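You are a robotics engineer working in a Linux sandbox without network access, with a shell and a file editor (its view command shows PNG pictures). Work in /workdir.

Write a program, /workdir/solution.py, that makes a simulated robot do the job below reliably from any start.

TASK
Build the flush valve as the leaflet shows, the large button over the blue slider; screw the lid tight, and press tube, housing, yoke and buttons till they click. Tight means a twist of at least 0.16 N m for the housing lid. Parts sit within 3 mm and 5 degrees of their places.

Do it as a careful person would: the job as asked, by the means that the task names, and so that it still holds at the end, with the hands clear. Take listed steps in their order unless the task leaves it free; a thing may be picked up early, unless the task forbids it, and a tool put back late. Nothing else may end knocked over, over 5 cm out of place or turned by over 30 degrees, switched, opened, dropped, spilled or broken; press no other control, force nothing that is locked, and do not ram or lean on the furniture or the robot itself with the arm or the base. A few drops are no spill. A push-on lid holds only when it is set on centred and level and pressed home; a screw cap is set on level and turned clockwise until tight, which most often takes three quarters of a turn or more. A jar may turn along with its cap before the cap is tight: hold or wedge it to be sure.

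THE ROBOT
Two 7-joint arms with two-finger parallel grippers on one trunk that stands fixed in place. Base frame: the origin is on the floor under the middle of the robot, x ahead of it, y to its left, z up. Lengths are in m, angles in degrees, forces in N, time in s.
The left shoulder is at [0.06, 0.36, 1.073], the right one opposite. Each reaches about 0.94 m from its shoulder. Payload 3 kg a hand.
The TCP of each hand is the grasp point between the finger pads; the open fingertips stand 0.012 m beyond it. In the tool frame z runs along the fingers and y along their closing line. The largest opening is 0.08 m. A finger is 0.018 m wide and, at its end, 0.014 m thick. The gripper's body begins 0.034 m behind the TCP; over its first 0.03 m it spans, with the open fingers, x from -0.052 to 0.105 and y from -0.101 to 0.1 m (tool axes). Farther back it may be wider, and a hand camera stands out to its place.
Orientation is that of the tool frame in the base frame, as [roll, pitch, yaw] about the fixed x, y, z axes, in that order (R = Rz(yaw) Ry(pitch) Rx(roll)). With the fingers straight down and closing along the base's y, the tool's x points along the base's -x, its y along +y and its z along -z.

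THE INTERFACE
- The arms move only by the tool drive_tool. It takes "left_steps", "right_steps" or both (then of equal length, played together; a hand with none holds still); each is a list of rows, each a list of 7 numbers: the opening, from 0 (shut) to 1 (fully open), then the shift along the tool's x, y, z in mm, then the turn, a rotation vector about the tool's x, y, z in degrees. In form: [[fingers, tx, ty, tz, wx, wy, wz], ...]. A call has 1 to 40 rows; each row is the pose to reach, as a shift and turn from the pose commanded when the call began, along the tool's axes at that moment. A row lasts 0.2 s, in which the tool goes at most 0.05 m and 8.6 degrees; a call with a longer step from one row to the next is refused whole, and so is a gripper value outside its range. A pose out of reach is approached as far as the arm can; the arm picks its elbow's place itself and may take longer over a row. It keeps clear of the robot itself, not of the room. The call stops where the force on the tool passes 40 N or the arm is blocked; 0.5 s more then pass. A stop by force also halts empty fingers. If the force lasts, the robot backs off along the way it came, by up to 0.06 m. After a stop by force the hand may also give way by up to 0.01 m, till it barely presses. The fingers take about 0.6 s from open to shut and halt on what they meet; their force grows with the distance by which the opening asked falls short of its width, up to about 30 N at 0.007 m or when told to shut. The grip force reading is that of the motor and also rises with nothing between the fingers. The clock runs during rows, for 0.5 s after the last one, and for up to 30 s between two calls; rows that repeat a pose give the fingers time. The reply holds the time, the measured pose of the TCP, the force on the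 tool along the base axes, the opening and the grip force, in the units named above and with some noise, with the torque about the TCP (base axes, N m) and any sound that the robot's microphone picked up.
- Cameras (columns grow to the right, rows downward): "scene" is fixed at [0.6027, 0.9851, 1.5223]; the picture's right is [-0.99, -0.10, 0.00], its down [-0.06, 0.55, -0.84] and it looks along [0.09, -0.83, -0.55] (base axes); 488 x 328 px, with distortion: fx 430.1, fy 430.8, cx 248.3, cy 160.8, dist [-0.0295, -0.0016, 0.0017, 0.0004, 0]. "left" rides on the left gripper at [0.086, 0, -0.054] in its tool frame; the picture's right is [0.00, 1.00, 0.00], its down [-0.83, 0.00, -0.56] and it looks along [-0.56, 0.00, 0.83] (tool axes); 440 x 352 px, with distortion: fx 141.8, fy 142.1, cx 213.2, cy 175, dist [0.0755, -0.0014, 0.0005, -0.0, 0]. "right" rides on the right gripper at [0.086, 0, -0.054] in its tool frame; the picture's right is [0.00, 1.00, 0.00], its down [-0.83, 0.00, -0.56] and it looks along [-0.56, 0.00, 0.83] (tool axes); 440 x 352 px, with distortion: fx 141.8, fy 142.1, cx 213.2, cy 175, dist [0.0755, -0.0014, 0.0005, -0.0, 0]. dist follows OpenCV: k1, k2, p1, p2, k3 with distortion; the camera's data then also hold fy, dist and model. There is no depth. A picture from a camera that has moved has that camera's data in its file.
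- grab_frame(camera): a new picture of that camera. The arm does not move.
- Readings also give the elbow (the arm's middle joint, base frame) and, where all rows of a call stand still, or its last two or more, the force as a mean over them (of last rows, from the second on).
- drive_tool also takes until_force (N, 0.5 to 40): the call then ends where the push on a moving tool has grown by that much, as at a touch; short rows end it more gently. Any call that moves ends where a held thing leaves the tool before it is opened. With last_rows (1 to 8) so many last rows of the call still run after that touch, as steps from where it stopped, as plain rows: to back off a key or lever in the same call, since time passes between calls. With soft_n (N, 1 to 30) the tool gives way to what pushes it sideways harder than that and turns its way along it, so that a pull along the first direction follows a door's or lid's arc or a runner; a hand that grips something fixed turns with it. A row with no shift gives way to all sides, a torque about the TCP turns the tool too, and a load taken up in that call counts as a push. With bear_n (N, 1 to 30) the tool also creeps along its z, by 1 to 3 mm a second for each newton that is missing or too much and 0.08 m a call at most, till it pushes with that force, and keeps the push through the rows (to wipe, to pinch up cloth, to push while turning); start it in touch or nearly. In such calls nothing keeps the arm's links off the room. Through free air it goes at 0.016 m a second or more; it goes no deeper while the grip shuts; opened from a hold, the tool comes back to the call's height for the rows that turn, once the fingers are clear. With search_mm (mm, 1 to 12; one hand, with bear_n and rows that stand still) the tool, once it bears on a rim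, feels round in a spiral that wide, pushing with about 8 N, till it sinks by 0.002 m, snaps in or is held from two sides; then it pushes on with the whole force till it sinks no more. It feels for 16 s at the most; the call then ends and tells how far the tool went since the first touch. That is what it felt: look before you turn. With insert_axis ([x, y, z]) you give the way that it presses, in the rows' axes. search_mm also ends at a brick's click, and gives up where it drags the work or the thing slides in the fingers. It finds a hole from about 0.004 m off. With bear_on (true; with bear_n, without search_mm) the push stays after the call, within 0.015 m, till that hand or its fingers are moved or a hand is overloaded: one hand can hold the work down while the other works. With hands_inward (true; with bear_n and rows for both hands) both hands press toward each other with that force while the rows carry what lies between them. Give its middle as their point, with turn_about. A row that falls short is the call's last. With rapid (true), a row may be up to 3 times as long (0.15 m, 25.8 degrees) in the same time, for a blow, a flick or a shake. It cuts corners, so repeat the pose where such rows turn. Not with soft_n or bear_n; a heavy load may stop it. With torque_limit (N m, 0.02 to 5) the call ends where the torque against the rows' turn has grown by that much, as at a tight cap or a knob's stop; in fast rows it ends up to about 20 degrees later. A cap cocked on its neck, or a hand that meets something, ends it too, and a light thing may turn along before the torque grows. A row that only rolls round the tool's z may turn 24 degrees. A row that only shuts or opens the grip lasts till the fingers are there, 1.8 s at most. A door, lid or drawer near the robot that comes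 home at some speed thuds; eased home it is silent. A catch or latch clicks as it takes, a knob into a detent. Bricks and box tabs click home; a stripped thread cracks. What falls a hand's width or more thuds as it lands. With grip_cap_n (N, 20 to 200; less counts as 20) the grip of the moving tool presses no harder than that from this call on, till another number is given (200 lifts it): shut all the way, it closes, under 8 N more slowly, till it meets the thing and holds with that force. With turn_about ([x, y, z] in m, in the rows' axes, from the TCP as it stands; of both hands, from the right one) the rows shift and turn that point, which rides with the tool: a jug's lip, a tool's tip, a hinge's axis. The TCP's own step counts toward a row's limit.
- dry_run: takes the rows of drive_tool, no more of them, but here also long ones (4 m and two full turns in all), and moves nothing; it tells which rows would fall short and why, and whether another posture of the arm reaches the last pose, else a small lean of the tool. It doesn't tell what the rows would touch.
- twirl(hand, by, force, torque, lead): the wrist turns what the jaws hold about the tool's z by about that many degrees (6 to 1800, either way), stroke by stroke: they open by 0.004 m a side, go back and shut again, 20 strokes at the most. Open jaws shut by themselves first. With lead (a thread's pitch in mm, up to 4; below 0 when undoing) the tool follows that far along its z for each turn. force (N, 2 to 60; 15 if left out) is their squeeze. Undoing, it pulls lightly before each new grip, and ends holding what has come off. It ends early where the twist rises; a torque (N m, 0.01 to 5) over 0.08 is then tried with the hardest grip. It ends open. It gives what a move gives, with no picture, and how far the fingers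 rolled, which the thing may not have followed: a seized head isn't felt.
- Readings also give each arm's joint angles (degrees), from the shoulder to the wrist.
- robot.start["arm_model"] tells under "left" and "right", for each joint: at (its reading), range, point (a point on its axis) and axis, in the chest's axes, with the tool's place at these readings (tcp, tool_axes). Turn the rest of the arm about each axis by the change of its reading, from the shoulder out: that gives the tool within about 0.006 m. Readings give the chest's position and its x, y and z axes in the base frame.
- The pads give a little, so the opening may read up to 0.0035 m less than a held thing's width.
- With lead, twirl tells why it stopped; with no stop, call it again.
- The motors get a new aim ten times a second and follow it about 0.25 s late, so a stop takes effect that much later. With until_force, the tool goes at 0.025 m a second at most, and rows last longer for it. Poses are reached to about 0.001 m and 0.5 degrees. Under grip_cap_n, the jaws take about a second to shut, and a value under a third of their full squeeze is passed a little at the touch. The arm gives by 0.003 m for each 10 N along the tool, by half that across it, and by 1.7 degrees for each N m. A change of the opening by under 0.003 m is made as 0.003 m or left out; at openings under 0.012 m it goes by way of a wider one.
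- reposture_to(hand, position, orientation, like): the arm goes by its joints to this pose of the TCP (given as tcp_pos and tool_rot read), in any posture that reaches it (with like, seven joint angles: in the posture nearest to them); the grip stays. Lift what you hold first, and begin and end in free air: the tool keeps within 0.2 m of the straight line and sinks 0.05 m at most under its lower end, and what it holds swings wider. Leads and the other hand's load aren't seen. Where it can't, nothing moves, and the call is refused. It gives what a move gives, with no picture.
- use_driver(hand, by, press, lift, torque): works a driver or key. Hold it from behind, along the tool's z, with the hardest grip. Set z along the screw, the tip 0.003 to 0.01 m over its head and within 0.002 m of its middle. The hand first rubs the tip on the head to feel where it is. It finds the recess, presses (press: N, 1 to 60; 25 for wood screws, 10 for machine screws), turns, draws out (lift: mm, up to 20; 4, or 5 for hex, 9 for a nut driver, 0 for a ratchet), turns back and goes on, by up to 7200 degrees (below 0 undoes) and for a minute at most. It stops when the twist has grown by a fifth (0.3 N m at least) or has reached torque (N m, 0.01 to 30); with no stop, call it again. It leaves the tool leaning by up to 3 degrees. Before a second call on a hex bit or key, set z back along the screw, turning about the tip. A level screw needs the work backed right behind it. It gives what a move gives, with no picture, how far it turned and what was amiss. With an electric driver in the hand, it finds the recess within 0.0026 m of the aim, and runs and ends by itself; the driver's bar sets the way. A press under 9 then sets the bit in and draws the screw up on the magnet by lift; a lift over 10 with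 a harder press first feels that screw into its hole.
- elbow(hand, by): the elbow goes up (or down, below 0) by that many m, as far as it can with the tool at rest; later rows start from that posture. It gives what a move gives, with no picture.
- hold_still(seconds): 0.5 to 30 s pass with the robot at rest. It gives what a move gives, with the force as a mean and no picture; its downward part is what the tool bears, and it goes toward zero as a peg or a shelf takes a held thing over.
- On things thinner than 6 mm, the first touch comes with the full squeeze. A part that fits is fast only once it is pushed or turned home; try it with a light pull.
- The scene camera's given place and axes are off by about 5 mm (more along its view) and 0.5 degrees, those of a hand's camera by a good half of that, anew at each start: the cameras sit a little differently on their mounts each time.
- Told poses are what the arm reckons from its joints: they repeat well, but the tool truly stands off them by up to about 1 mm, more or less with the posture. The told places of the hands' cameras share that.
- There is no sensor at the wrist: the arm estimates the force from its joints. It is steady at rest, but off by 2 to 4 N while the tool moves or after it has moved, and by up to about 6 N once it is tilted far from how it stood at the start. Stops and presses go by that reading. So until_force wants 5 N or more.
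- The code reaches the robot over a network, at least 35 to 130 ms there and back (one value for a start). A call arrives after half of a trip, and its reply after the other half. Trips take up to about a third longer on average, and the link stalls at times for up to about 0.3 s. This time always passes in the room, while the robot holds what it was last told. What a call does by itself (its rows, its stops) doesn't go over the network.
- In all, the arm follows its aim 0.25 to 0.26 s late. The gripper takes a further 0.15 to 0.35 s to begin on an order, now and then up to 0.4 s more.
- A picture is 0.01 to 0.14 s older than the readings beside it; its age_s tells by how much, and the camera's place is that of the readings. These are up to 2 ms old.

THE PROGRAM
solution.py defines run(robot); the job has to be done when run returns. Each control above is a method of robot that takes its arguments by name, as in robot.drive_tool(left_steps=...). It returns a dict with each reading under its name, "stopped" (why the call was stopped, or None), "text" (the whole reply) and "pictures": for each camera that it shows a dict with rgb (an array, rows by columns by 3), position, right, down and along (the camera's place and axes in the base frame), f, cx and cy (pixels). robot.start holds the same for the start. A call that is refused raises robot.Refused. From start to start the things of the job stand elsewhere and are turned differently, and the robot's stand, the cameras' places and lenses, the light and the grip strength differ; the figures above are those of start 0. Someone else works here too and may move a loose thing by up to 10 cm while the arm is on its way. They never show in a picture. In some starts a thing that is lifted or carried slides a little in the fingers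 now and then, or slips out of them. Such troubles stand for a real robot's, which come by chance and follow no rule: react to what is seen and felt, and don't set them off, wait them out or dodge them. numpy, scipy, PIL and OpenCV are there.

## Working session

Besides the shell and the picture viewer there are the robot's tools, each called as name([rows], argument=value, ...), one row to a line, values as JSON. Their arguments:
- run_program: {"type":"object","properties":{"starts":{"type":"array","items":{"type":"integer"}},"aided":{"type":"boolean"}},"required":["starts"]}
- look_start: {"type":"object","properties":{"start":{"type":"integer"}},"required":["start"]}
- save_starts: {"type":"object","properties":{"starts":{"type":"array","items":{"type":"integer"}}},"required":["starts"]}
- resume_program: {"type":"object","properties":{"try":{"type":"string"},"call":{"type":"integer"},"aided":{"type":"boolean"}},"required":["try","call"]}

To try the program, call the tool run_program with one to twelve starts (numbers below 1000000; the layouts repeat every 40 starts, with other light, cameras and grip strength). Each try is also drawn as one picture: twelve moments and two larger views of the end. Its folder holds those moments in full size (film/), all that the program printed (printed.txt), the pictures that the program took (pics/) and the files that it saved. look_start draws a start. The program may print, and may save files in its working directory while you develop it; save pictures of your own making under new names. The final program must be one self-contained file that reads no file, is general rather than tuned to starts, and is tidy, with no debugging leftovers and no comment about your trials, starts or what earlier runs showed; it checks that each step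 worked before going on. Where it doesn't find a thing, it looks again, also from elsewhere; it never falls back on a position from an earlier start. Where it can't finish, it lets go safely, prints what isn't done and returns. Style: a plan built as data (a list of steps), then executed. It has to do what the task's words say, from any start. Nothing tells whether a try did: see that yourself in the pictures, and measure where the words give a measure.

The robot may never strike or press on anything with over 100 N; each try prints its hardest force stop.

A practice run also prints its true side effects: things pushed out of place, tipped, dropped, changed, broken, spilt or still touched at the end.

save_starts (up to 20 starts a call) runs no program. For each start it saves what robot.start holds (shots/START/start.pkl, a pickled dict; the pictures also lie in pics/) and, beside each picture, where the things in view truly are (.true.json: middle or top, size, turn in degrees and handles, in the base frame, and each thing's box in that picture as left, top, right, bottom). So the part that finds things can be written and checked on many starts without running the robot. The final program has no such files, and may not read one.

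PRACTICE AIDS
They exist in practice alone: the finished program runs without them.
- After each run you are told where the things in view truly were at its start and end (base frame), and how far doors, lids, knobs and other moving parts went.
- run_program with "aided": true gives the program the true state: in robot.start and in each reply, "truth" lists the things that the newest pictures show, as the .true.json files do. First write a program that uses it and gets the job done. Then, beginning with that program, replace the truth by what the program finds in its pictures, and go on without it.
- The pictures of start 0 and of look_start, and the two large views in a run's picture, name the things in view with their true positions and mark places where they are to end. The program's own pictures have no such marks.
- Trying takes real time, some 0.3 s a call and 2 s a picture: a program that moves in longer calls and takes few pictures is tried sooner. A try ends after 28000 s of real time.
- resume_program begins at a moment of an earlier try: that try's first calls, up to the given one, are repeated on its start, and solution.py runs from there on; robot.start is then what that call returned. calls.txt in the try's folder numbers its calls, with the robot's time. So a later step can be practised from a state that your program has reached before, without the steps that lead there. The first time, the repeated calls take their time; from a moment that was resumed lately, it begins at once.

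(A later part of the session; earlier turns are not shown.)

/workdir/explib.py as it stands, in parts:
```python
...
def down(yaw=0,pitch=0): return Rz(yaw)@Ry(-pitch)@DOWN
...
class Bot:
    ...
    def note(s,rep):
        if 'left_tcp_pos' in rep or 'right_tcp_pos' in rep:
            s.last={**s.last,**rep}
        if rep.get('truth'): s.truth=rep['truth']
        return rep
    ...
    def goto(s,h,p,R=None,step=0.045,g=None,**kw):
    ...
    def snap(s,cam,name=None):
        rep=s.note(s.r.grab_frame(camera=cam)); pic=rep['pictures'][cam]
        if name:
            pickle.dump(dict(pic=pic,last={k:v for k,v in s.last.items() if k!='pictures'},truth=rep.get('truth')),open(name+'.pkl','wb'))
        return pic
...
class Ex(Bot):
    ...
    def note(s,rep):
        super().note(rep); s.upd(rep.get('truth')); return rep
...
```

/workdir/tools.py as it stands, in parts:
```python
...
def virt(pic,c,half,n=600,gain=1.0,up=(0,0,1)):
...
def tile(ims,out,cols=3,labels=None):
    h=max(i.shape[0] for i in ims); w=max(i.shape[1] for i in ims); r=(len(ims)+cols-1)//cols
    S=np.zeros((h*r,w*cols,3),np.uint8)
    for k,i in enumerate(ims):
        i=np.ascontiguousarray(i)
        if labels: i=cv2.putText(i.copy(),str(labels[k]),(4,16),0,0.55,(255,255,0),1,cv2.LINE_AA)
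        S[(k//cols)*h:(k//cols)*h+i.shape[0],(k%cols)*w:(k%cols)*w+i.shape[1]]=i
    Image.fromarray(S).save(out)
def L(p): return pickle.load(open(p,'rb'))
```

resume_program(try="015_start2", call=492, aided=true)

```text
start 2: the program ran to its end; ended at 774 s after 118 calls; force stops 0; side effects: none; picture: runs/016_start2/film.png
truly, at the start (base frame, m): valve seat middle [0.687, -0.066, 0.761], turned -89.0 degrees; valve seal middle [0.606, 0.05, 0.748], turned -57.0 degrees; ring float middle [0.69, 0.191, 0.757], turned -74.0 degrees; guide post middle [0.788, -0.308, 0.788], turned -102.0 degrees; level slider middle [0.694, -0.166, 0.752], turned -70.0 degrees; guide post middle [0.776, -0.36, 0.788], turned -102.0 degrees; level slider middle [0.609, -0.202, 0.752], turned -71.0 degrees; lift tube middle [0.801, -0.247, 0.804], turned -102.0 degrees; valve housing middle [0.688, 0.056, 0.785], turned -89.0 degrees; housing lid middle [0.808, 0.183, 0.748], turned -110.0 degrees; button yoke middle [0.598, -0.432, 0.752], turned -87.0 degrees; large push button middle [0.772, -0.112, 0.749], turned -67.0 degrees; small push button middle [0.644, -0.325, 0.749], turned -87.0 degrees; post stand middle [0.789, -0.304, 0.754], turned -102.0 degrees
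truly, at the end (base frame, m): valve seat middle [0.643, -0.025, 0.761], turned -132.0 degrees; guide post middle [0.616, -0.055, 0.844], turned -42.0 degrees; level slider middle [0.616, -0.055, 0.83], turned -132.0 degrees; valve housing middle [0.643, -0.025, 0.819], turned -132.0 degrees; housing lid middle [0.643, -0.025, 0.86], turned -142.0 degrees; button yoke middle [0.643, -0.025, 0.889], turned -133.0 degrees; large push button middle [0.652, -0.016, 0.902], turned -133.0 degrees; small push button middle [0.631, -0.038, 0.902], turned -133.0 degrees; post stand middle [0.789, -0.304, 0.754], turned -102.0 degrees
] -133.0 0 [0.937, 0.955]
   fine 1 [ 0.2 -0.1 -0.5] [-0.   0.   0.1]
    button yoke [0.642, -0.025, 0.889] -133.0 0 [0.876, 0.901]
    small push button [0.631, -0.038, 0.917] -133.0 0 [0.907, 0.926]
  lower p=[0.6303, -0.0376, 0.924] rot=[-180.0, 0.0, -132.9] F=[-2.0, -0.4, 1.6] T=[-0.08, -0.12, -0.02] w=0.0279 gf=33.7 ['stops so far: 1, the hardest at 40 N', "stopped in row 10 (right hand): the force on the tool changed by as much as was asked; the commanded pose now lies on the row's line, as far along as the tool got"]
    button yoke [0.642, -0.025, 0.889] -133.0 0 [0.876, 0.901]
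    small push button [0.631, -0.038, 0.91] -133.0 0 [0.901, 0.919]
  bear 8 p=[0.63, -0.038, 0.9164] rot=[180.0, 0.1, -132.8] F=[-0.9, 0.7, 0.7] T=[-0.21, -0.03, -0.03] w=0.0279 gf=33.5 ['the right tool went since the first touch: [-0.0003, -0.0006, -0.0077]', 'heard: snap', 'stops so far: 1, the hardest at 40 N', 'stopped in row 6 (right hand): it sank and bears again, or is held from two sides; the commanded pose is now the measured one']
    button yoke [0.643, -0.025, 0.889] -133.0 0 [0.876, 0.901]
    small push button [0.631, -0.038, 0.902] -133.0 0 [0.893, 0.911]
p=[0.63, -0.0381, 0.9185] rot=[180.0, 0.1, -132.8] F=[-0.8, 0.7, 0.5] T=[-0.22, -0.07, -0.03] w=0.0398 gf=0.0 ['stops so far: 1, the hardest at 40 N']
    button yoke [0.643, -0.026, 0.889] -133.0 0 [0.876, 0.901]
    small push button [0.631, -0.039, 0.902] -133.0 0 [0.893, 0.911]
  lower p=[0.6301, -0.0378, 0.9229] rot=[180.0, 0.0, -132.8] F=[-1.8, -0.2, 0.5] T=[0.1, -0.1, -0.03] w=0.0 gf=27.2 ['stops so far: 1, the hardest at 40 N', "stopped in row 10 (right hand): the force on the tool changed by as much as was asked; the commanded pose now lies on the row's line, as far along as the tool got"]
    button yoke [0.643, -0.026, 0.889] -133.0 0 [0.876, 0.901]
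    small push button [0.631, -0.039, 0.902] -133.0 0 [0.893, 0.911]
  lower p=[0.6305, -0.0377, 0.9229] rot=[180.0, 0.0, -132.8] F=[-1.1, -0.6, 1.4] T=[-0.02, -0.08, -0.02] w=0.0 gf=27.0 ['stops so far: 1, the hardest at 40 N', "stopped in row 12 (right hand): the force on the tool changed by as much as was asked; the commanded pose now lies on the row's line, as far along as the tool got"]
    button yoke [0.643, -0.025, 0.889] -133.0 0 [0.876, 0.901]
    small push button [0.631, -0.038, 0.902] -133.0 0 [0.893, 0.911]
    button yoke [0.643, -0.025, 0.889] -133.0 0 [0.876, 0.901]
    small push button [0.631, -0.038, 0.902] -133.0 0 [0.893, 0.911]
```

```bash
cd /workdir && cat runs/016_start2/printed.txt | cut -c1-230 | head -48; python3 -c "
from tools import *
ims=[];labs=[]
for y in (0,45,90,135,180,-45,-90,'shut'):
    d=L(f'runs/016_start2/hand_{y}.pkl'); ims.append(virt(d['pic'],[0.55,-0.2,1.15],0.16,480,1.2)); labs.append(y)
tile(ims,'tmp/a.png',4,labs)"
```

```text
  lower p=[0.7001, -0.0749, 0.8934] rot=[179.9, 0.0, -133.4] F=[-1.5, -1.0, 0.1] T=[0.03, -0.1, 0.01] w=0.0359 gf=34.0 ['stops so far: 1, the hardest at 40 N', "stopped in row 7 (right hand): the force on the tool changed by as mu
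    button yoke [0.701, -0.075, 0.889] -133.0 0 [0.876, 0.901]
    guide post [0.729, -0.045, 0.844] -43.0 0 [0.804, 0.884]
    guide post [0.673, -0.105, 0.844] -43.0 0 [0.804, 0.884]
p=[0.7, -0.0749, 0.8934] rot=[180.0, 0.0, -133.4] F=[-1.5, -1.0, 0.4] T=[0.02, -0.13, 0.01] w=0.0359 gf=34.4 ['stops so far: 1, the hardest at 40 N']
p=[0.6397, -0.0248, 0.8941] rot=[-179.9, 0.0, -133.4] F=[-0.8, 0.9, -3.3] T=[-0.17, -0.12, 0.01] w=0.0359 gf=34.8 ['stops so far: 1, the hardest at 40 N']
    button yoke [0.641, -0.025, 0.889] -133.0 0 [0.876, 0.901]
    valve seat [0.641, -0.025, 0.761] -133.0 0 [0.74, 0.783]
    valve housing [0.641, -0.025, 0.819] -133.0 0 [0.774, 0.864]
   fine 3 [ 0.2 -0.2 -0.3] [-0.1  0.1 -0.2]
pick large p=[0.7717, -0.1118, 0.7632] rot=[-179.9, 0.1, -67.2] F=[-1.6, -1.1, 0.5] T=[0.08, -0.12, 0.01] w=0.0279 gf=33.9 ['stops so far: 1, the hardest at 40 N']
  lifted 0.0279 34.7
    button yoke [0.641, -0.025, 0.889] -133.0 0 [0.876, 0.901]
    large push button [0.642, -0.025, 0.946] -133.0 1 [0.937, 0.955]
   fine 0 [-0.1 -0.   0.2] [-0.  -0.4  0.1]
    button yoke [0.641, -0.025, 0.889] -133.0 0 [0.876, 0.901]
    large push button [0.651, -0.015, 0.916] -133.0 0 [0.907, 0.925]
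  lower p=[0.6508, -0.0147, 0.9244] rot=[-180.0, -0.3, -132.9] F=[-1.5, 0.1, 0.3] T=[-0.17, -0.08, -0.03] w=0.0279 gf=33.9 ['stops so far: 1, the hardest at 40 N', "stopped in row 10 (right hand): the force on the tool changed by 
    button yoke [0.641, -0.025, 0.889] -133.0 0 [0.876, 0.901]
    large push button [0.652, -0.015, 0.91] -133.0 0 [0.901, 0.919]
  bear 8 p=[0.6487, -0.0163, 0.9163] rot=[179.8, -0.3, -132.9] F=[-1.0, -0.4, 1.2] T=[-0.05, -0.02, -0.09] w=0.0279 gf=34.0 ['the right tool went since the first touch: [-0.0024, -0.0021, -0.0078]', 'heard: snap', 'stops so far: 1
    button yoke [0.641, -0.025, 0.889] -133.0 0 [0.876, 0.901]
    large push button [0.65, -0.016, 0.902] -133.0 0 [0.893, 0.911]
p=[0.6487, -0.0162, 0.9185] rot=[179.9, -0.2, -132.9] F=[-0.9, -0.4, -0.3] T=[0.01, -0.06, -0.1] w=0.0398 gf=0.0 ['stops so far: 1, the hardest at 40 N']
    button yoke [0.642, -0.025, 0.889] -133.0 0 [0.876, 0.901]
    large push button [0.651, -0.016, 0.902] -133.0 0 [0.893, 0.911]
  lower p=[0.6492, -0.0161, 0.923] rot=[179.9, -0.2, -132.9] F=[-0.6, -0.7, 0.7] T=[0.03, -0.18, 0.04] w=0.0 gf=26.8 ['stops so far: 1, the hardest at 40 N', "stopped in row 9 (right hand): the force on the tool changed by as much
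    button yoke [0.642, -0.025, 0.889] -133.0 0 [0.876, 0.901]
    large push button [0.651, -0.016, 0.902] -133.0 0 [0.893, 0.911]
  lower p=[0.6494, -0.0158, 0.923] rot=[-180.0, 0.0, -132.9] F=[-1.5, 0.3, 2.2] T=[-0.1, -0.18, -0.09] w=0.0 gf=26.4 ['stops so far: 1, the hardest at 40 N', "stopped in row 13 (right hand): the force on the tool changed by as muc
    button yoke [0.642, -0.025, 0.889] -133.0 0 [0.876, 0.901]
    large push button [0.651, -0.016, 0.902] -133.0 0 [0.893, 0.911]
    button yoke [0.642, -0.025, 0.889] -133.0 0 [0.876, 0.901]
    large push button [0.651, -0.016, 0.902] -133.0 0 [0.893, 0.911]
   fine 0 [ 0.1 -0.2 -0.4] [-0.2  0.2 -0.1]
pick small p=[0.6439, -0.3249, 0.7632] rot=[-179.9, 0.2, -87.1] F=[-0.8, 0.3, -0.6] T=[-0.1, -0.06, 0.05] w=0.0279 gf=33.4 ['stops so far: 1, the hardest at 40 N']
  lifted 0.0279 33.7
    button yoke [0.642, -0.025, 0.889] -133.0 0 [0.876, 0.901]
    small push button [0.642, -0.025, 0.946] -133.0 0 [0.937, 0.955]
   fine 1 [ 0.2 -0.1 -0.5] [-0.   0.   0.1]
    button yoke [0.642, -0.025, 0.889] -133.0 0 [0.876, 0.901]
    small push button [0.631, -0.038, 0.917] -133.0 0 [0.907, 0.926]
  lower p=[0.6303, -0.0376, 0.924] rot=[-180.0, 0.0, -132.9] F=[-2.0, -0.4, 1.6] T=[-0.08, -0.12, -0.02] w=0.0279 gf=33.7 ['stops so far: 1, the hardest at 40 N', "stopped in row 10 (right hand): the force on the tool changed by a
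    button yoke [0.642, -0.025, 0.889] -133.0 0 [0.876, 0.901]
    small push button [0.631, -0.038, 0.91] -133.0 0 [0.901, 0.919]
  bear 8 p=[0.63, -0.038, 0.9164] rot=[180.0, 0.1, -132.8] F=[-0.9, 0.7, 0.7] T=[-0.21, -0.03, -0.03] w=0.0279 gf=33.5 ['the right tool went since the first touch: [-0.0003, -0.0006, -0.0077]', 'heard: snap', 'stops so far: 1, the
    button yoke [0.643, -0.025, 0.889] -133.0 0 [0.876, 0.901]
    small push button [0.631, -0.038, 0.902] -133.0 0 [0.893, 0.911]
```

View /workdir/tmp/a.png

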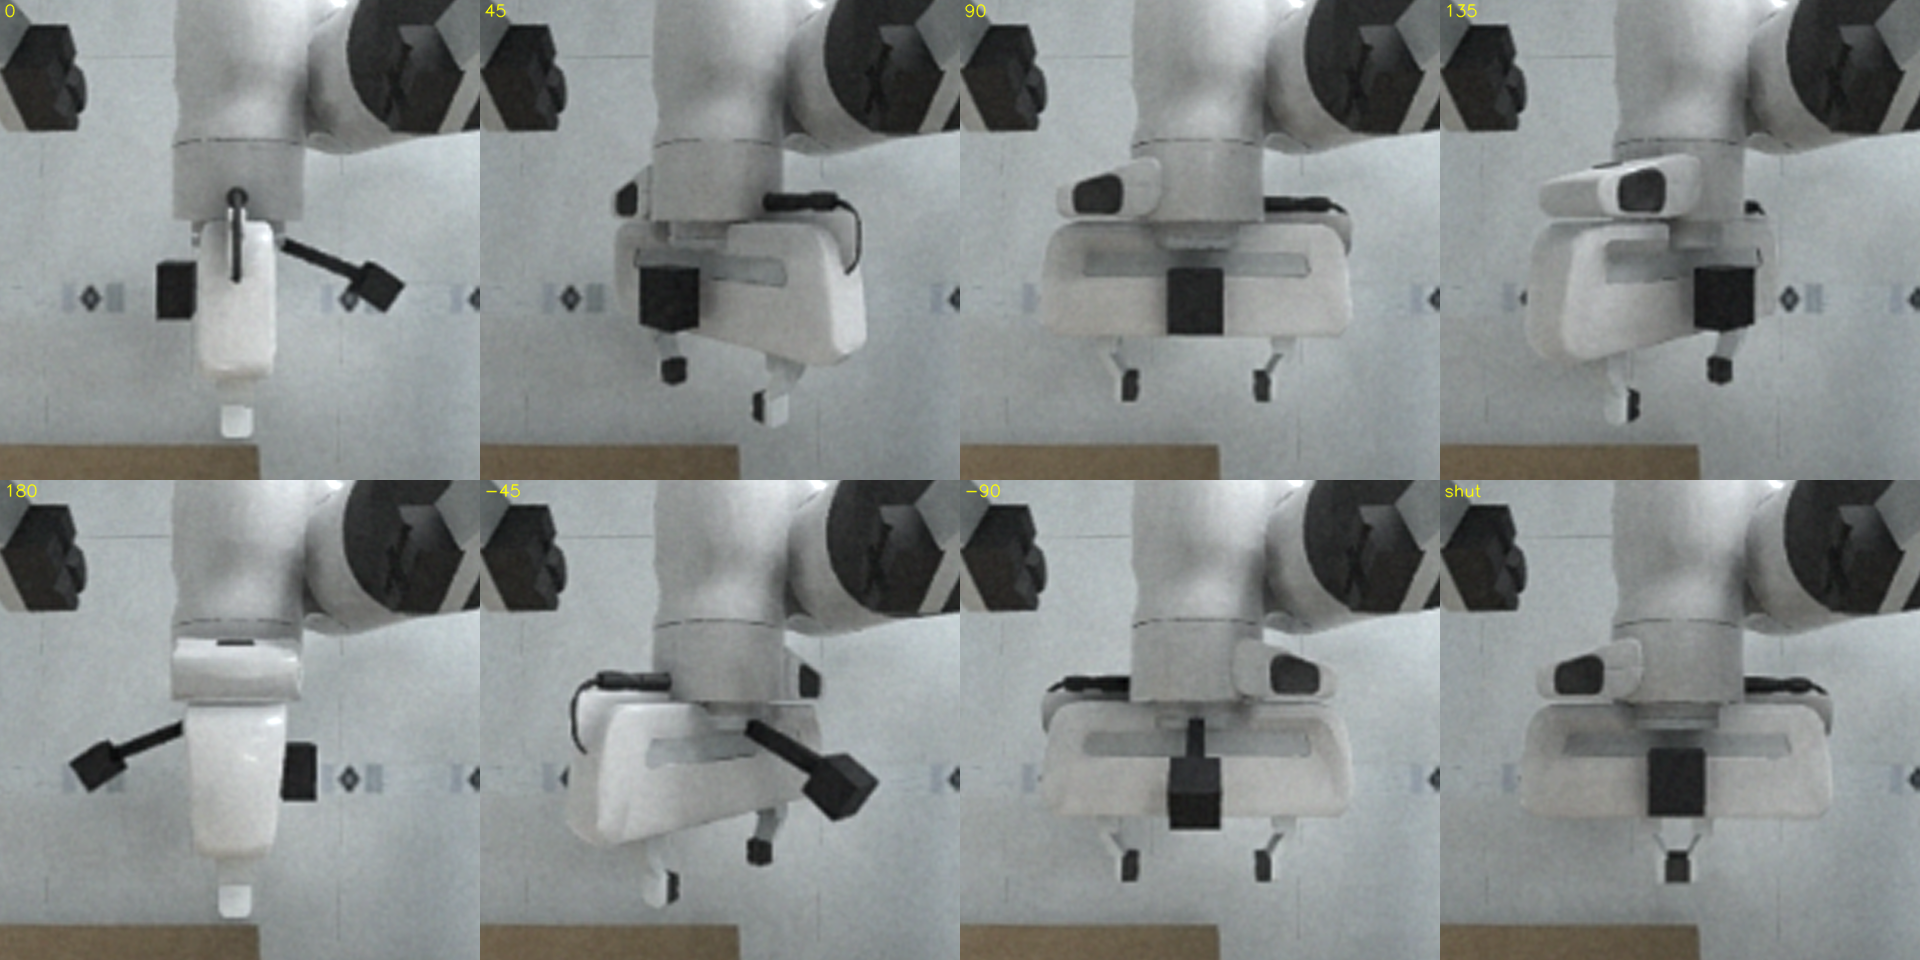

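```bash
cd /workdir && for r in 009 010 011 012 013; do echo == $r; cut -c1-210 runs/${r}_start2/printed.txt | tail -32; done; head -12 runs/014_start2/printed.txt | cut -c1-200; ls runs/016_start2/pics | head -5; cat runs/016_start2/pics/$(ls runs/016_start2/pics | grep json | head -1)
```

```text
== 009
turn p=[0.6948, -0.0675, 0.8717] rot=[179.4, -0.2, 30.0] F=[1.9, 1.0, 20.7] T=[-0.11, -0.05, -0.16] w=0.0572 gf=34.0 ['stops so far: 1, the hardest at 40 N']
    housing lid [0.693, -0.069, 0.866] -169.0 0 [0.858, 0.874]
    valve housing [0.693, -0.069, 0.819] -96.0 0 [0.774, 0.864]
turn p=[0.6941, -0.0681, 0.8714] rot=[179.4, -0.4, 0.3] F=[3.1, -1.9, 20.6] T=[0.0, -0.03, -0.04] w=0.0572 gf=34.7 ['stops so far: 1, the hardest at 40 N']
    housing lid [0.692, -0.069, 0.865] 161.0 0 [0.857, 0.874]
    valve housing [0.692, -0.069, 0.819] -96.0 0 [0.774, 0.864]
goto left [ 0.691 -0.066  0.873] stopped None err [ 0.0031 -0.0011  0.0137]
  bear 15 p=[0.6913, -0.0662, 0.8733] rot=[180.0, 0.1, -120.2] F=[-4.2, 2.5, 14.5] T=[0.14, 0.15, -0.09] w=0.0565 gf=34.7 ['stops so far: 1, the hardest at 40 N']
turn p=[0.6921, -0.0666, 0.8728] rot=[180.0, 0.2, -150.3] F=[-5.2, 3.6, 20.3] T=[0.17, 0.21, 0.03] w=0.0565 gf=34.1 ['stops so far: 1, the hardest at 40 N']
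    housing lid [0.692, -0.067, 0.865] 132.0 0 [0.857, 0.873]
    valve housing [0.692, -0.067, 0.819] -96.0 0 [0.774, 0.864]
turn p=[0.6926, -0.0668, 0.8725] rot=[-180.0, 0.5, 179.8] F=[-4.2, 4.2, 19.7] T=[-0.13, -0.08, -0.02] w=0.0565 gf=34.2 ['stops so far: 1, the hardest at 40 N']
    housing lid [0.692, -0.067, 0.865] 102.0 0 [0.857, 0.873]
    valve housing [0.692, -0.067, 0.819] -96.0 0 [0.774, 0.864]
turn p=[0.6926, -0.0667, 0.8723] rot=[-179.9, 0.6, 150.2] F=[-3.0, 2.6, 20.2] T=[-0.02, -0.02, -0.06] w=0.0565 gf=33.9 ['stops so far: 1, the hardest at 40 N']
    housing lid [0.692, -0.067, 0.865] 72.0 0 [0.857, 0.873]
    valve housing [0.692, -0.067, 0.819] -96.0 0 [0.774, 0.864]
turn p=[0.6926, -0.0671, 0.8719] rot=[179.9, 0.5, 119.8] F=[-3.6, 3.6, 18.4] T=[-0.31, 0.03, 0.04] w=0.0565 gf=34.1 ['stops so far: 1, the hardest at 40 N']
    housing lid [0.692, -0.067, 0.864] 42.0 0 [0.856, 0.873]
    valve housing [0.692, -0.067, 0.819] -96.0 0 [0.774, 0.864]
turn p=[0.6926, -0.067, 0.8717] rot=[179.9, 0.5, 90.1] F=[-0.8, 1.8, 20.7] T=[-0.06, 0.51, 0.04] w=0.0565 gf=34.3 ['stops so far: 1, the hardest at 40 N']
    housing lid [0.692, -0.067, 0.864] 12.0 0 [0.856, 0.872]
    valve housing [0.692, -0.067, 0.819] -96.0 0 [0.774, 0.864]
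turn p=[0.6927, -0.067, 0.8714] rot=[179.8, 0.1, 60.1] F=[-1.3, 3.9, 19.1] T=[-0.3, 0.29, 0.06] w=0.0565 gf=34.1 ['stops so far: 1, the hardest at 40 N']
    housing lid [0.692, -0.067, 0.864] -18.0 0 [0.856, 0.872]
    valve housing [0.692, -0.067, 0.819] -97.0 0 [0.774, 0.864]
turn p=[0.6929, -0.0669, 0.871] rot=[179.7, -0.2, 29.8] F=[-1.6, 0.5, 17.9] T=[0.2, 0.21, -0.02] w=0.0565 gf=34.1 ['stops so far: 1, the hardest at 40 N']
    housing lid [0.692, -0.067, 0.864] -48.0 0 [0.856, 0.872]
    valve housing [0.692, -0.067, 0.819] -97.0 0 [0.774, 0.864]
turn p=[0.6931, -0.067, 0.8707] rot=[179.8, -0.5, 0.2] F=[-3.3, 2.3, 20.8] T=[-0.05, 0.01, 0.06] w=0.0565 gf=34.2 ['stops so far: 1, the hardest at 40 N']
    housing lid [0.692, -0.067, 0.863] -78.0 0 [0.855, 0.871]
    valve housing [0.692, -0.067, 0.819] -97.0 0 [0.774, 0.864]
== 010
twirl 357.9 p=[0.6914, -0.0642, 0.8712] rot=[179.9, -0.3, -0.2] F=[-0.6, 1.2, -0.2] T=[-0.15, -0.11, -0.04] w=0.0715 gf=0.0 ['stops so far: 1, the hardest at 40 N', 'fingers rolled: 180.0', 'strokes: 2']
    housing lid [0.693, -0.064, 0.863] 102.0 0 [0.855, 0.871]
    valve housing [0.693, -0.064, 0.819] 105.0 0 [0.774, 0.864]
== 011
-4.9 0.8708 28.2 -0.06 -83.0 -97.0 [] None
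-10.0 0.8707 27.2 -0.07 -88.0 -97.0 [] None
-15.1 0.8707 28.7 -0.01 -93.0 -97.0 [] None
-20.2 0.8706 27.2 -0.03 -98.0 -97.0 [] None
-25.0 0.8706 28.6 0.03 -103.0 -97.0 [] None
-29.9 0.8705 27.7 0.04 -108.0 -97.0 [] None
-35.1 0.8705 27.6 -0.05 -113.0 -97.0 [] None
-40.0 0.8705 27.8 -0.05 -118.0 -97.0 [] None
-45.0 0.8704 28.1 -0.06 -123.0 -97.0 [] None
-50.1 0.8704 29.3 -0.09 -128.0 -97.0 [] None
-55.1 0.8703 27.2 -0.04 -133.0 -97.0 [] None
-60.1 0.8703 29.8 -0.08 -138.0 -97.0 [] None
-64.9 0.8702 29.4 -0.06 -143.0 -97.0 [] None
-70.1 0.8702 27.2 -0.02 -148.0 -97.0 [] None
-75.1 0.8699 27.1 0.01 -153.0 -97.0 [] None
-79.9 0.8699 28.4 0.01 -158.0 -97.0 [] None
-84.9 0.8698 27.3 0.1 -163.0 -97.0 [] None
-88.3 0.8698 25.5 -0.07 -166.0 -97.0 ['heard: pop'] None
-88.3 0.8697 27.3 -0.13 -166.0 -97.0 [] None
-88.3 0.8697 27.0 -0.13 -166.0 -97.0 [] None
-88.3 0.8697 27.0 -0.13 -166.0 -97.0 [] None
-88.3 0.8697 27.2 -0.13 -166.0 -97.0 [] None
== 012
goto left [ 0.693  -0.0669  0.8708] stopped None err [ 0.002  -0.0006  0.0122]
  bear 28 p=[0.6943, -0.0677, 0.871] rot=[-179.6, 0.4, -159.9] F=[-6.9, 4.2, 25.4] T=[0.09, -0.08, 0.03] w=0.057 gf=33.9 ['stops so far: 1, the hardest at 40 N']
145.3 0.8684 29.3 -0.02 -135.0 -97.0 [] None
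140.1 0.8684 27.6 -0.06 -140.0 -97.0 [] None
135.0 0.8683 28.4 -0.01 -145.0 -97.0 [] None
130.0 0.8683 27.4 -0.05 -150.0 -97.0 [] None
125.2 0.8682 28.9 0.0 -155.0 -97.0 [] None
120.1 0.8681 27.1 -0.04 -160.0 -97.0 [] None
115.3 0.8681 28.7 0.01 -165.0 -97.0 [] None
110.3 0.868 27.9 -0.05 -170.0 -97.0 [] None
105.1 0.868 27.8 -0.04 -175.0 -97.0 [] None
100.0 0.8679 28.4 0.04 -180.0 -97.0 [] None
95.3 0.8679 28.3 -0.03 175.0 -97.0 [] None
90.0 0.8679 29.1 -0.07 170.0 -97.0 [] None
85.1 0.8679 30.9 0.01 165.0 -97.0 [] None
80.0 0.8678 27.7 0.02 160.0 -97.0 [] None
75.2 0.8678 28.9 0.06 155.0 -97.0 [] None
70.1 0.8677 28.4 0.08 150.0 -97.0 [] None
65.1 0.8677 26.6 0.01 145.0 -97.0 [] None
60.2 0.8676 29.0 -0.04 140.0 -97.0 [] None
55.3 0.8676 28.4 -0.09 135.0 -97.0 [] None
50.1 0.8675 28.0 -0.09 130.0 -97.0 [] None
45.3 0.8675 28.7 0.03 125.0 -97.0 [] None
40.1 0.8674 28.9 0.04 120.0 -97.0 [] None
35.2 0.8674 28.5 0.03 115.0 -97.0 [] None
30.1 0.8673 27.7 -0.08 110.0 -97.0 [] None
25.3 0.8673 26.9 -0.03 105.0 -97.0 [] None
20.3 0.8672 27.9 -0.11 100.0 -97.0 [] None
== 013
goto left [ 0.6948 -0.0675  0.8745] stopped None err [0.0005 0.     0.006 ]
goto left [ 0.693 -0.068  0.869] stopped None err [ 0.0032 -0.0008  0.0071]
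  bear 20 p=[0.6931, -0.0684, 0.8682] rot=[179.8, 0.1, -129.9] F=[-7.0, 4.3, 18.6] T=[0.1, -0.1, 0.1] w=0.0565 gf=34.2 ['stops so far: 1, the hardest at 40 N']
stroke 378.1 p=[0.695, -0.0683, 0.8665] rot=[179.6, 0.1, 55.1] F=[-2.5, 2.1, 19.5] T=[0.03, 0.05, 0.06] w=0.0565 gf=34.0 ['stops so far: 1, the hardest at 40 N']
    housing lid [0.694, -0.069, 0.861] -67.0 0 [0.852, 0.869]
    valve housing [0.694, -0.069, 0.819] -98.0 0 [0.774, 0.864]
goto left [ 0.695  -0.0683  0.8725] stopped None err [0.0003 0.     0.0059]
goto left [ 0.694 -0.069  0.868] stopped None err [ 0.0019 -0.0006  0.0067]
  bear 20 p=[0.6952, -0.0698, 0.8674] rot=[-179.4, -0.1, -129.8] F=[-4.7, 4.0, 18.0] T=[0.03, 0.14, -0.04] w=0.0572 gf=33.6 ['stops so far: 1, the hardest at 40 N']
stroke 395.1 p=[0.6965, -0.072, 0.8667] rot=[-179.7, 0.8, 156.7] F=[-2.6, 0.8, 2.0] T=[-0.21, -0.18, -0.04] w=0.0572 gf=33.8 ['stops so far: 1, the hardest at 40 N', 'stopped in row 11 (left hand): the torque g
    housing lid [0.696, -0.072, 0.86] -141.0 0 [0.852, 0.868]
    valve housing [0.696, -0.072, 0.819] -131.0 0 [0.774, 0.864]
154.1 0.8659 27.2 -0.02 -144.0 -134.0 [] None
151.4 0.8652 28.8 0.19 -146.0 -136.0 [] None
148.6 0.8651 30.6 0.14 -149.0 -137.0 [] None
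145.2 0.8651 30.6 0.21 -153.0 -138.0 [] None
142.4 0.865 30.5 0.25 -155.0 -140.0 [] None
139.2 0.8649 30.9 0.19 -159.0 -141.0 [] None
136.7 0.8649 30.1 0.27 -161.0 -142.0 [] None
133.4 0.8647 29.3 0.32 -164.0 -145.0 [] None
130.5 0.8646 30.0 0.27 -167.0 -148.0 [] None
127.6 0.8645 28.2 0.27 -170.0 -151.0 [] None
124.3 0.8646 30.2 0.24 -173.0 -154.0 [] None
121.3 0.8644 29.9 0.24 -176.0 -157.0 [] None
118.4 0.8642 30.3 0.29 -179.0 -160.0 [] None
115.4 0.8642 32.2 0.27 178.0 -163.0 [] None
112.3 0.8642 31.5 0.21 175.0 -166.0 [] None
109.3 0.864 27.6 0.17 172.0 -169.0 [] None
106.3 0.8638 28.5 0.27 169.0 -172.0 [] None
103.4 0.863 29.8 0.24 166.0 -174.0 [] None
100.5 0.8628 31.1 0.28 163.0 -177.0 [] None
97.5 0.8627 29.0 0.18 160.0 180.0 [] None
  bear 25 p=[0.6984, -0.0728, 0.8663] rot=[-179.6, 1.5, 156.8] F=[-6.9, 1.7, 23.7] T=[-0.07, -0.16, -0.04] w=0.0572 gf=33.5 ['stops so far: 1, the hardest at 40 N']
still p=[0.6984, -0.0728, 0.8663] rot=[-179.6, 1.5, 156.8] F=[-7.2, 1.6, 23.6] T=[-0.08, -0.21, -0.03] w=0.0572 gf=33.9 ['stops so far: 1, the hardest at 40 N']
up3 p=[0.6985, -0.0728, 0.8663] rot=[-179.6, 1.5, 156.8] F=[-6.4, 0.7, 19.3] T=[-0.1, -0.27, -0.04] w=0.0572 gf=33.5 ['stops so far: 1, the hardest at 40 N']
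up3 p=[0.6984, -0.0728, 0.8664] rot=[-179.6, 1.5, 156.8] F=[-4.4, -0.6, 14.5] T=[-0.14, -0.32, -0.03] w=0.0572 gf=33.8 ['stops so far: 1, the hardest at 40 N']
up3 p=[0.6984, -0.0728, 0.8664] rot=[-179.6, 1.4, 156.8] F=[-2.4, -1.7, 9.7] T=[-0.18, -0.33, -0.04] w=0.0572 gf=34.3 ['stops so far: 1, the hardest at 40 N']
open p=[0.6982, -0.0726, 0.8663] rot=[-179.6, 1.4, 156.7] F=[-3.3, 0.1, 0.2] T=[-0.17, -0.29, -0.04] w=0.0722 gf=0.0 ['stops so far: 1, the hardest at 40 N']
still p=[0.6983, -0.0727, 0.8664] rot=[-179.6, 1.4, 156.7] F=[-3.0, 0.0, 0.0] T=[-0.17, -0.27, -0.05] w=0.0722 gf=0.0 ['stops so far: 1, the hardest at 40 N']
up10 p=[0.6976, -0.0715, 0.8695] rot=[-179.6, 1.0, 156.7] F=[-1.7, -1.3, 0.1] T=[-0.02, -0.2, -0.06] w=0.0722 gf=0.2 ['stops so far: 1, the hardest at 40 N']
up10 p=[0.6973, -0.0719, 0.8797] rot=[-179.6, 0.9, 156.7] F=[-0.8, -0.4, -0.6] T=[0.02, -0.02, 0.0] w=0.0722 gf=0.1 ['stops so far: 1, the hardest at 40 N']
    valve housing [0.698, -0.073, 0.819] -131.0 0 [0.774, 0.864]
    housing lid [0.698, -0.073, 0.86] -141.0 0 [0.852, 0.868]
   fine 0 [ 0.1 -0.1 -0.2] [ 0.2 -0.   0. ]
551_right.json
551_right.png
553_right.json
553_right.png
558_right.json
{"position": [0.6392, -0.1372, 0.9476], "right": [-0.7258, 0.6879, -0.0001], "down": [0.5689, 0.6005, 0.562], "along": [0.3865, 0.4079, -0.8272], "f": 141.8, "cx": 213.2, "cy": 175.0, "fy": 142.1, "dist": [0.0755, -0.0014, 0.0005, -0.0, 0], "model": "radial", "age_s": 0.124}
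```

```bash
cd /workdir && cat > e12.py <<'EOF'
def roll(b,h,p,yaw0,yaw1):
    n=int(np.ceil(abs(yaw1-yaw0)/23)); d=-(yaw1-yaw0)
    rows=[[1.0,0,0,0,0,0,d*k/n] for k in range(1,n+1)]
    b.note(b.r.drive_tool(**{h+'_steps':rows+rows[-1:]}))
def run(robot):
    b=Ex(robot); out=[]; tr=[robot.start.get('truth')]
    b.goto('right',[0.5,-0.40,1.0],down(0),g=1.0)
    for h,c,yaws in (('left',(0.70,0.15),(70,0,-90,-180)),('right',(0.70,-0.10),(-90,0,90,180)),('right',(0.72,-0.33),(180,90,0,-90))):
        p=[c[0],c[1],0.95]
        b.goto(h,p,down(yaws[0]),g=1.0)
        for i,y in enumerate(yaws):
            if i: roll(b,h,p,yaws[i-1],y)
            pic=b.snap(h); out.append(dict(hand=h,pic=pic,tcp=b.last[h+'_tcp_pos'],rot=b.last[h+'_tool_rot'],joints=b.last[h+'_joint angles'])); tr.append(b.truth)
        if h=='left':
            b.goto(h,[0.5,0.36,1.0],down(-90))
    pickle.dump(dict(views=out,truth=tr),open('survey.pkl','wb'))
EOF
cat explib.py e12.py > solution.py
```

```text
(no output)
```

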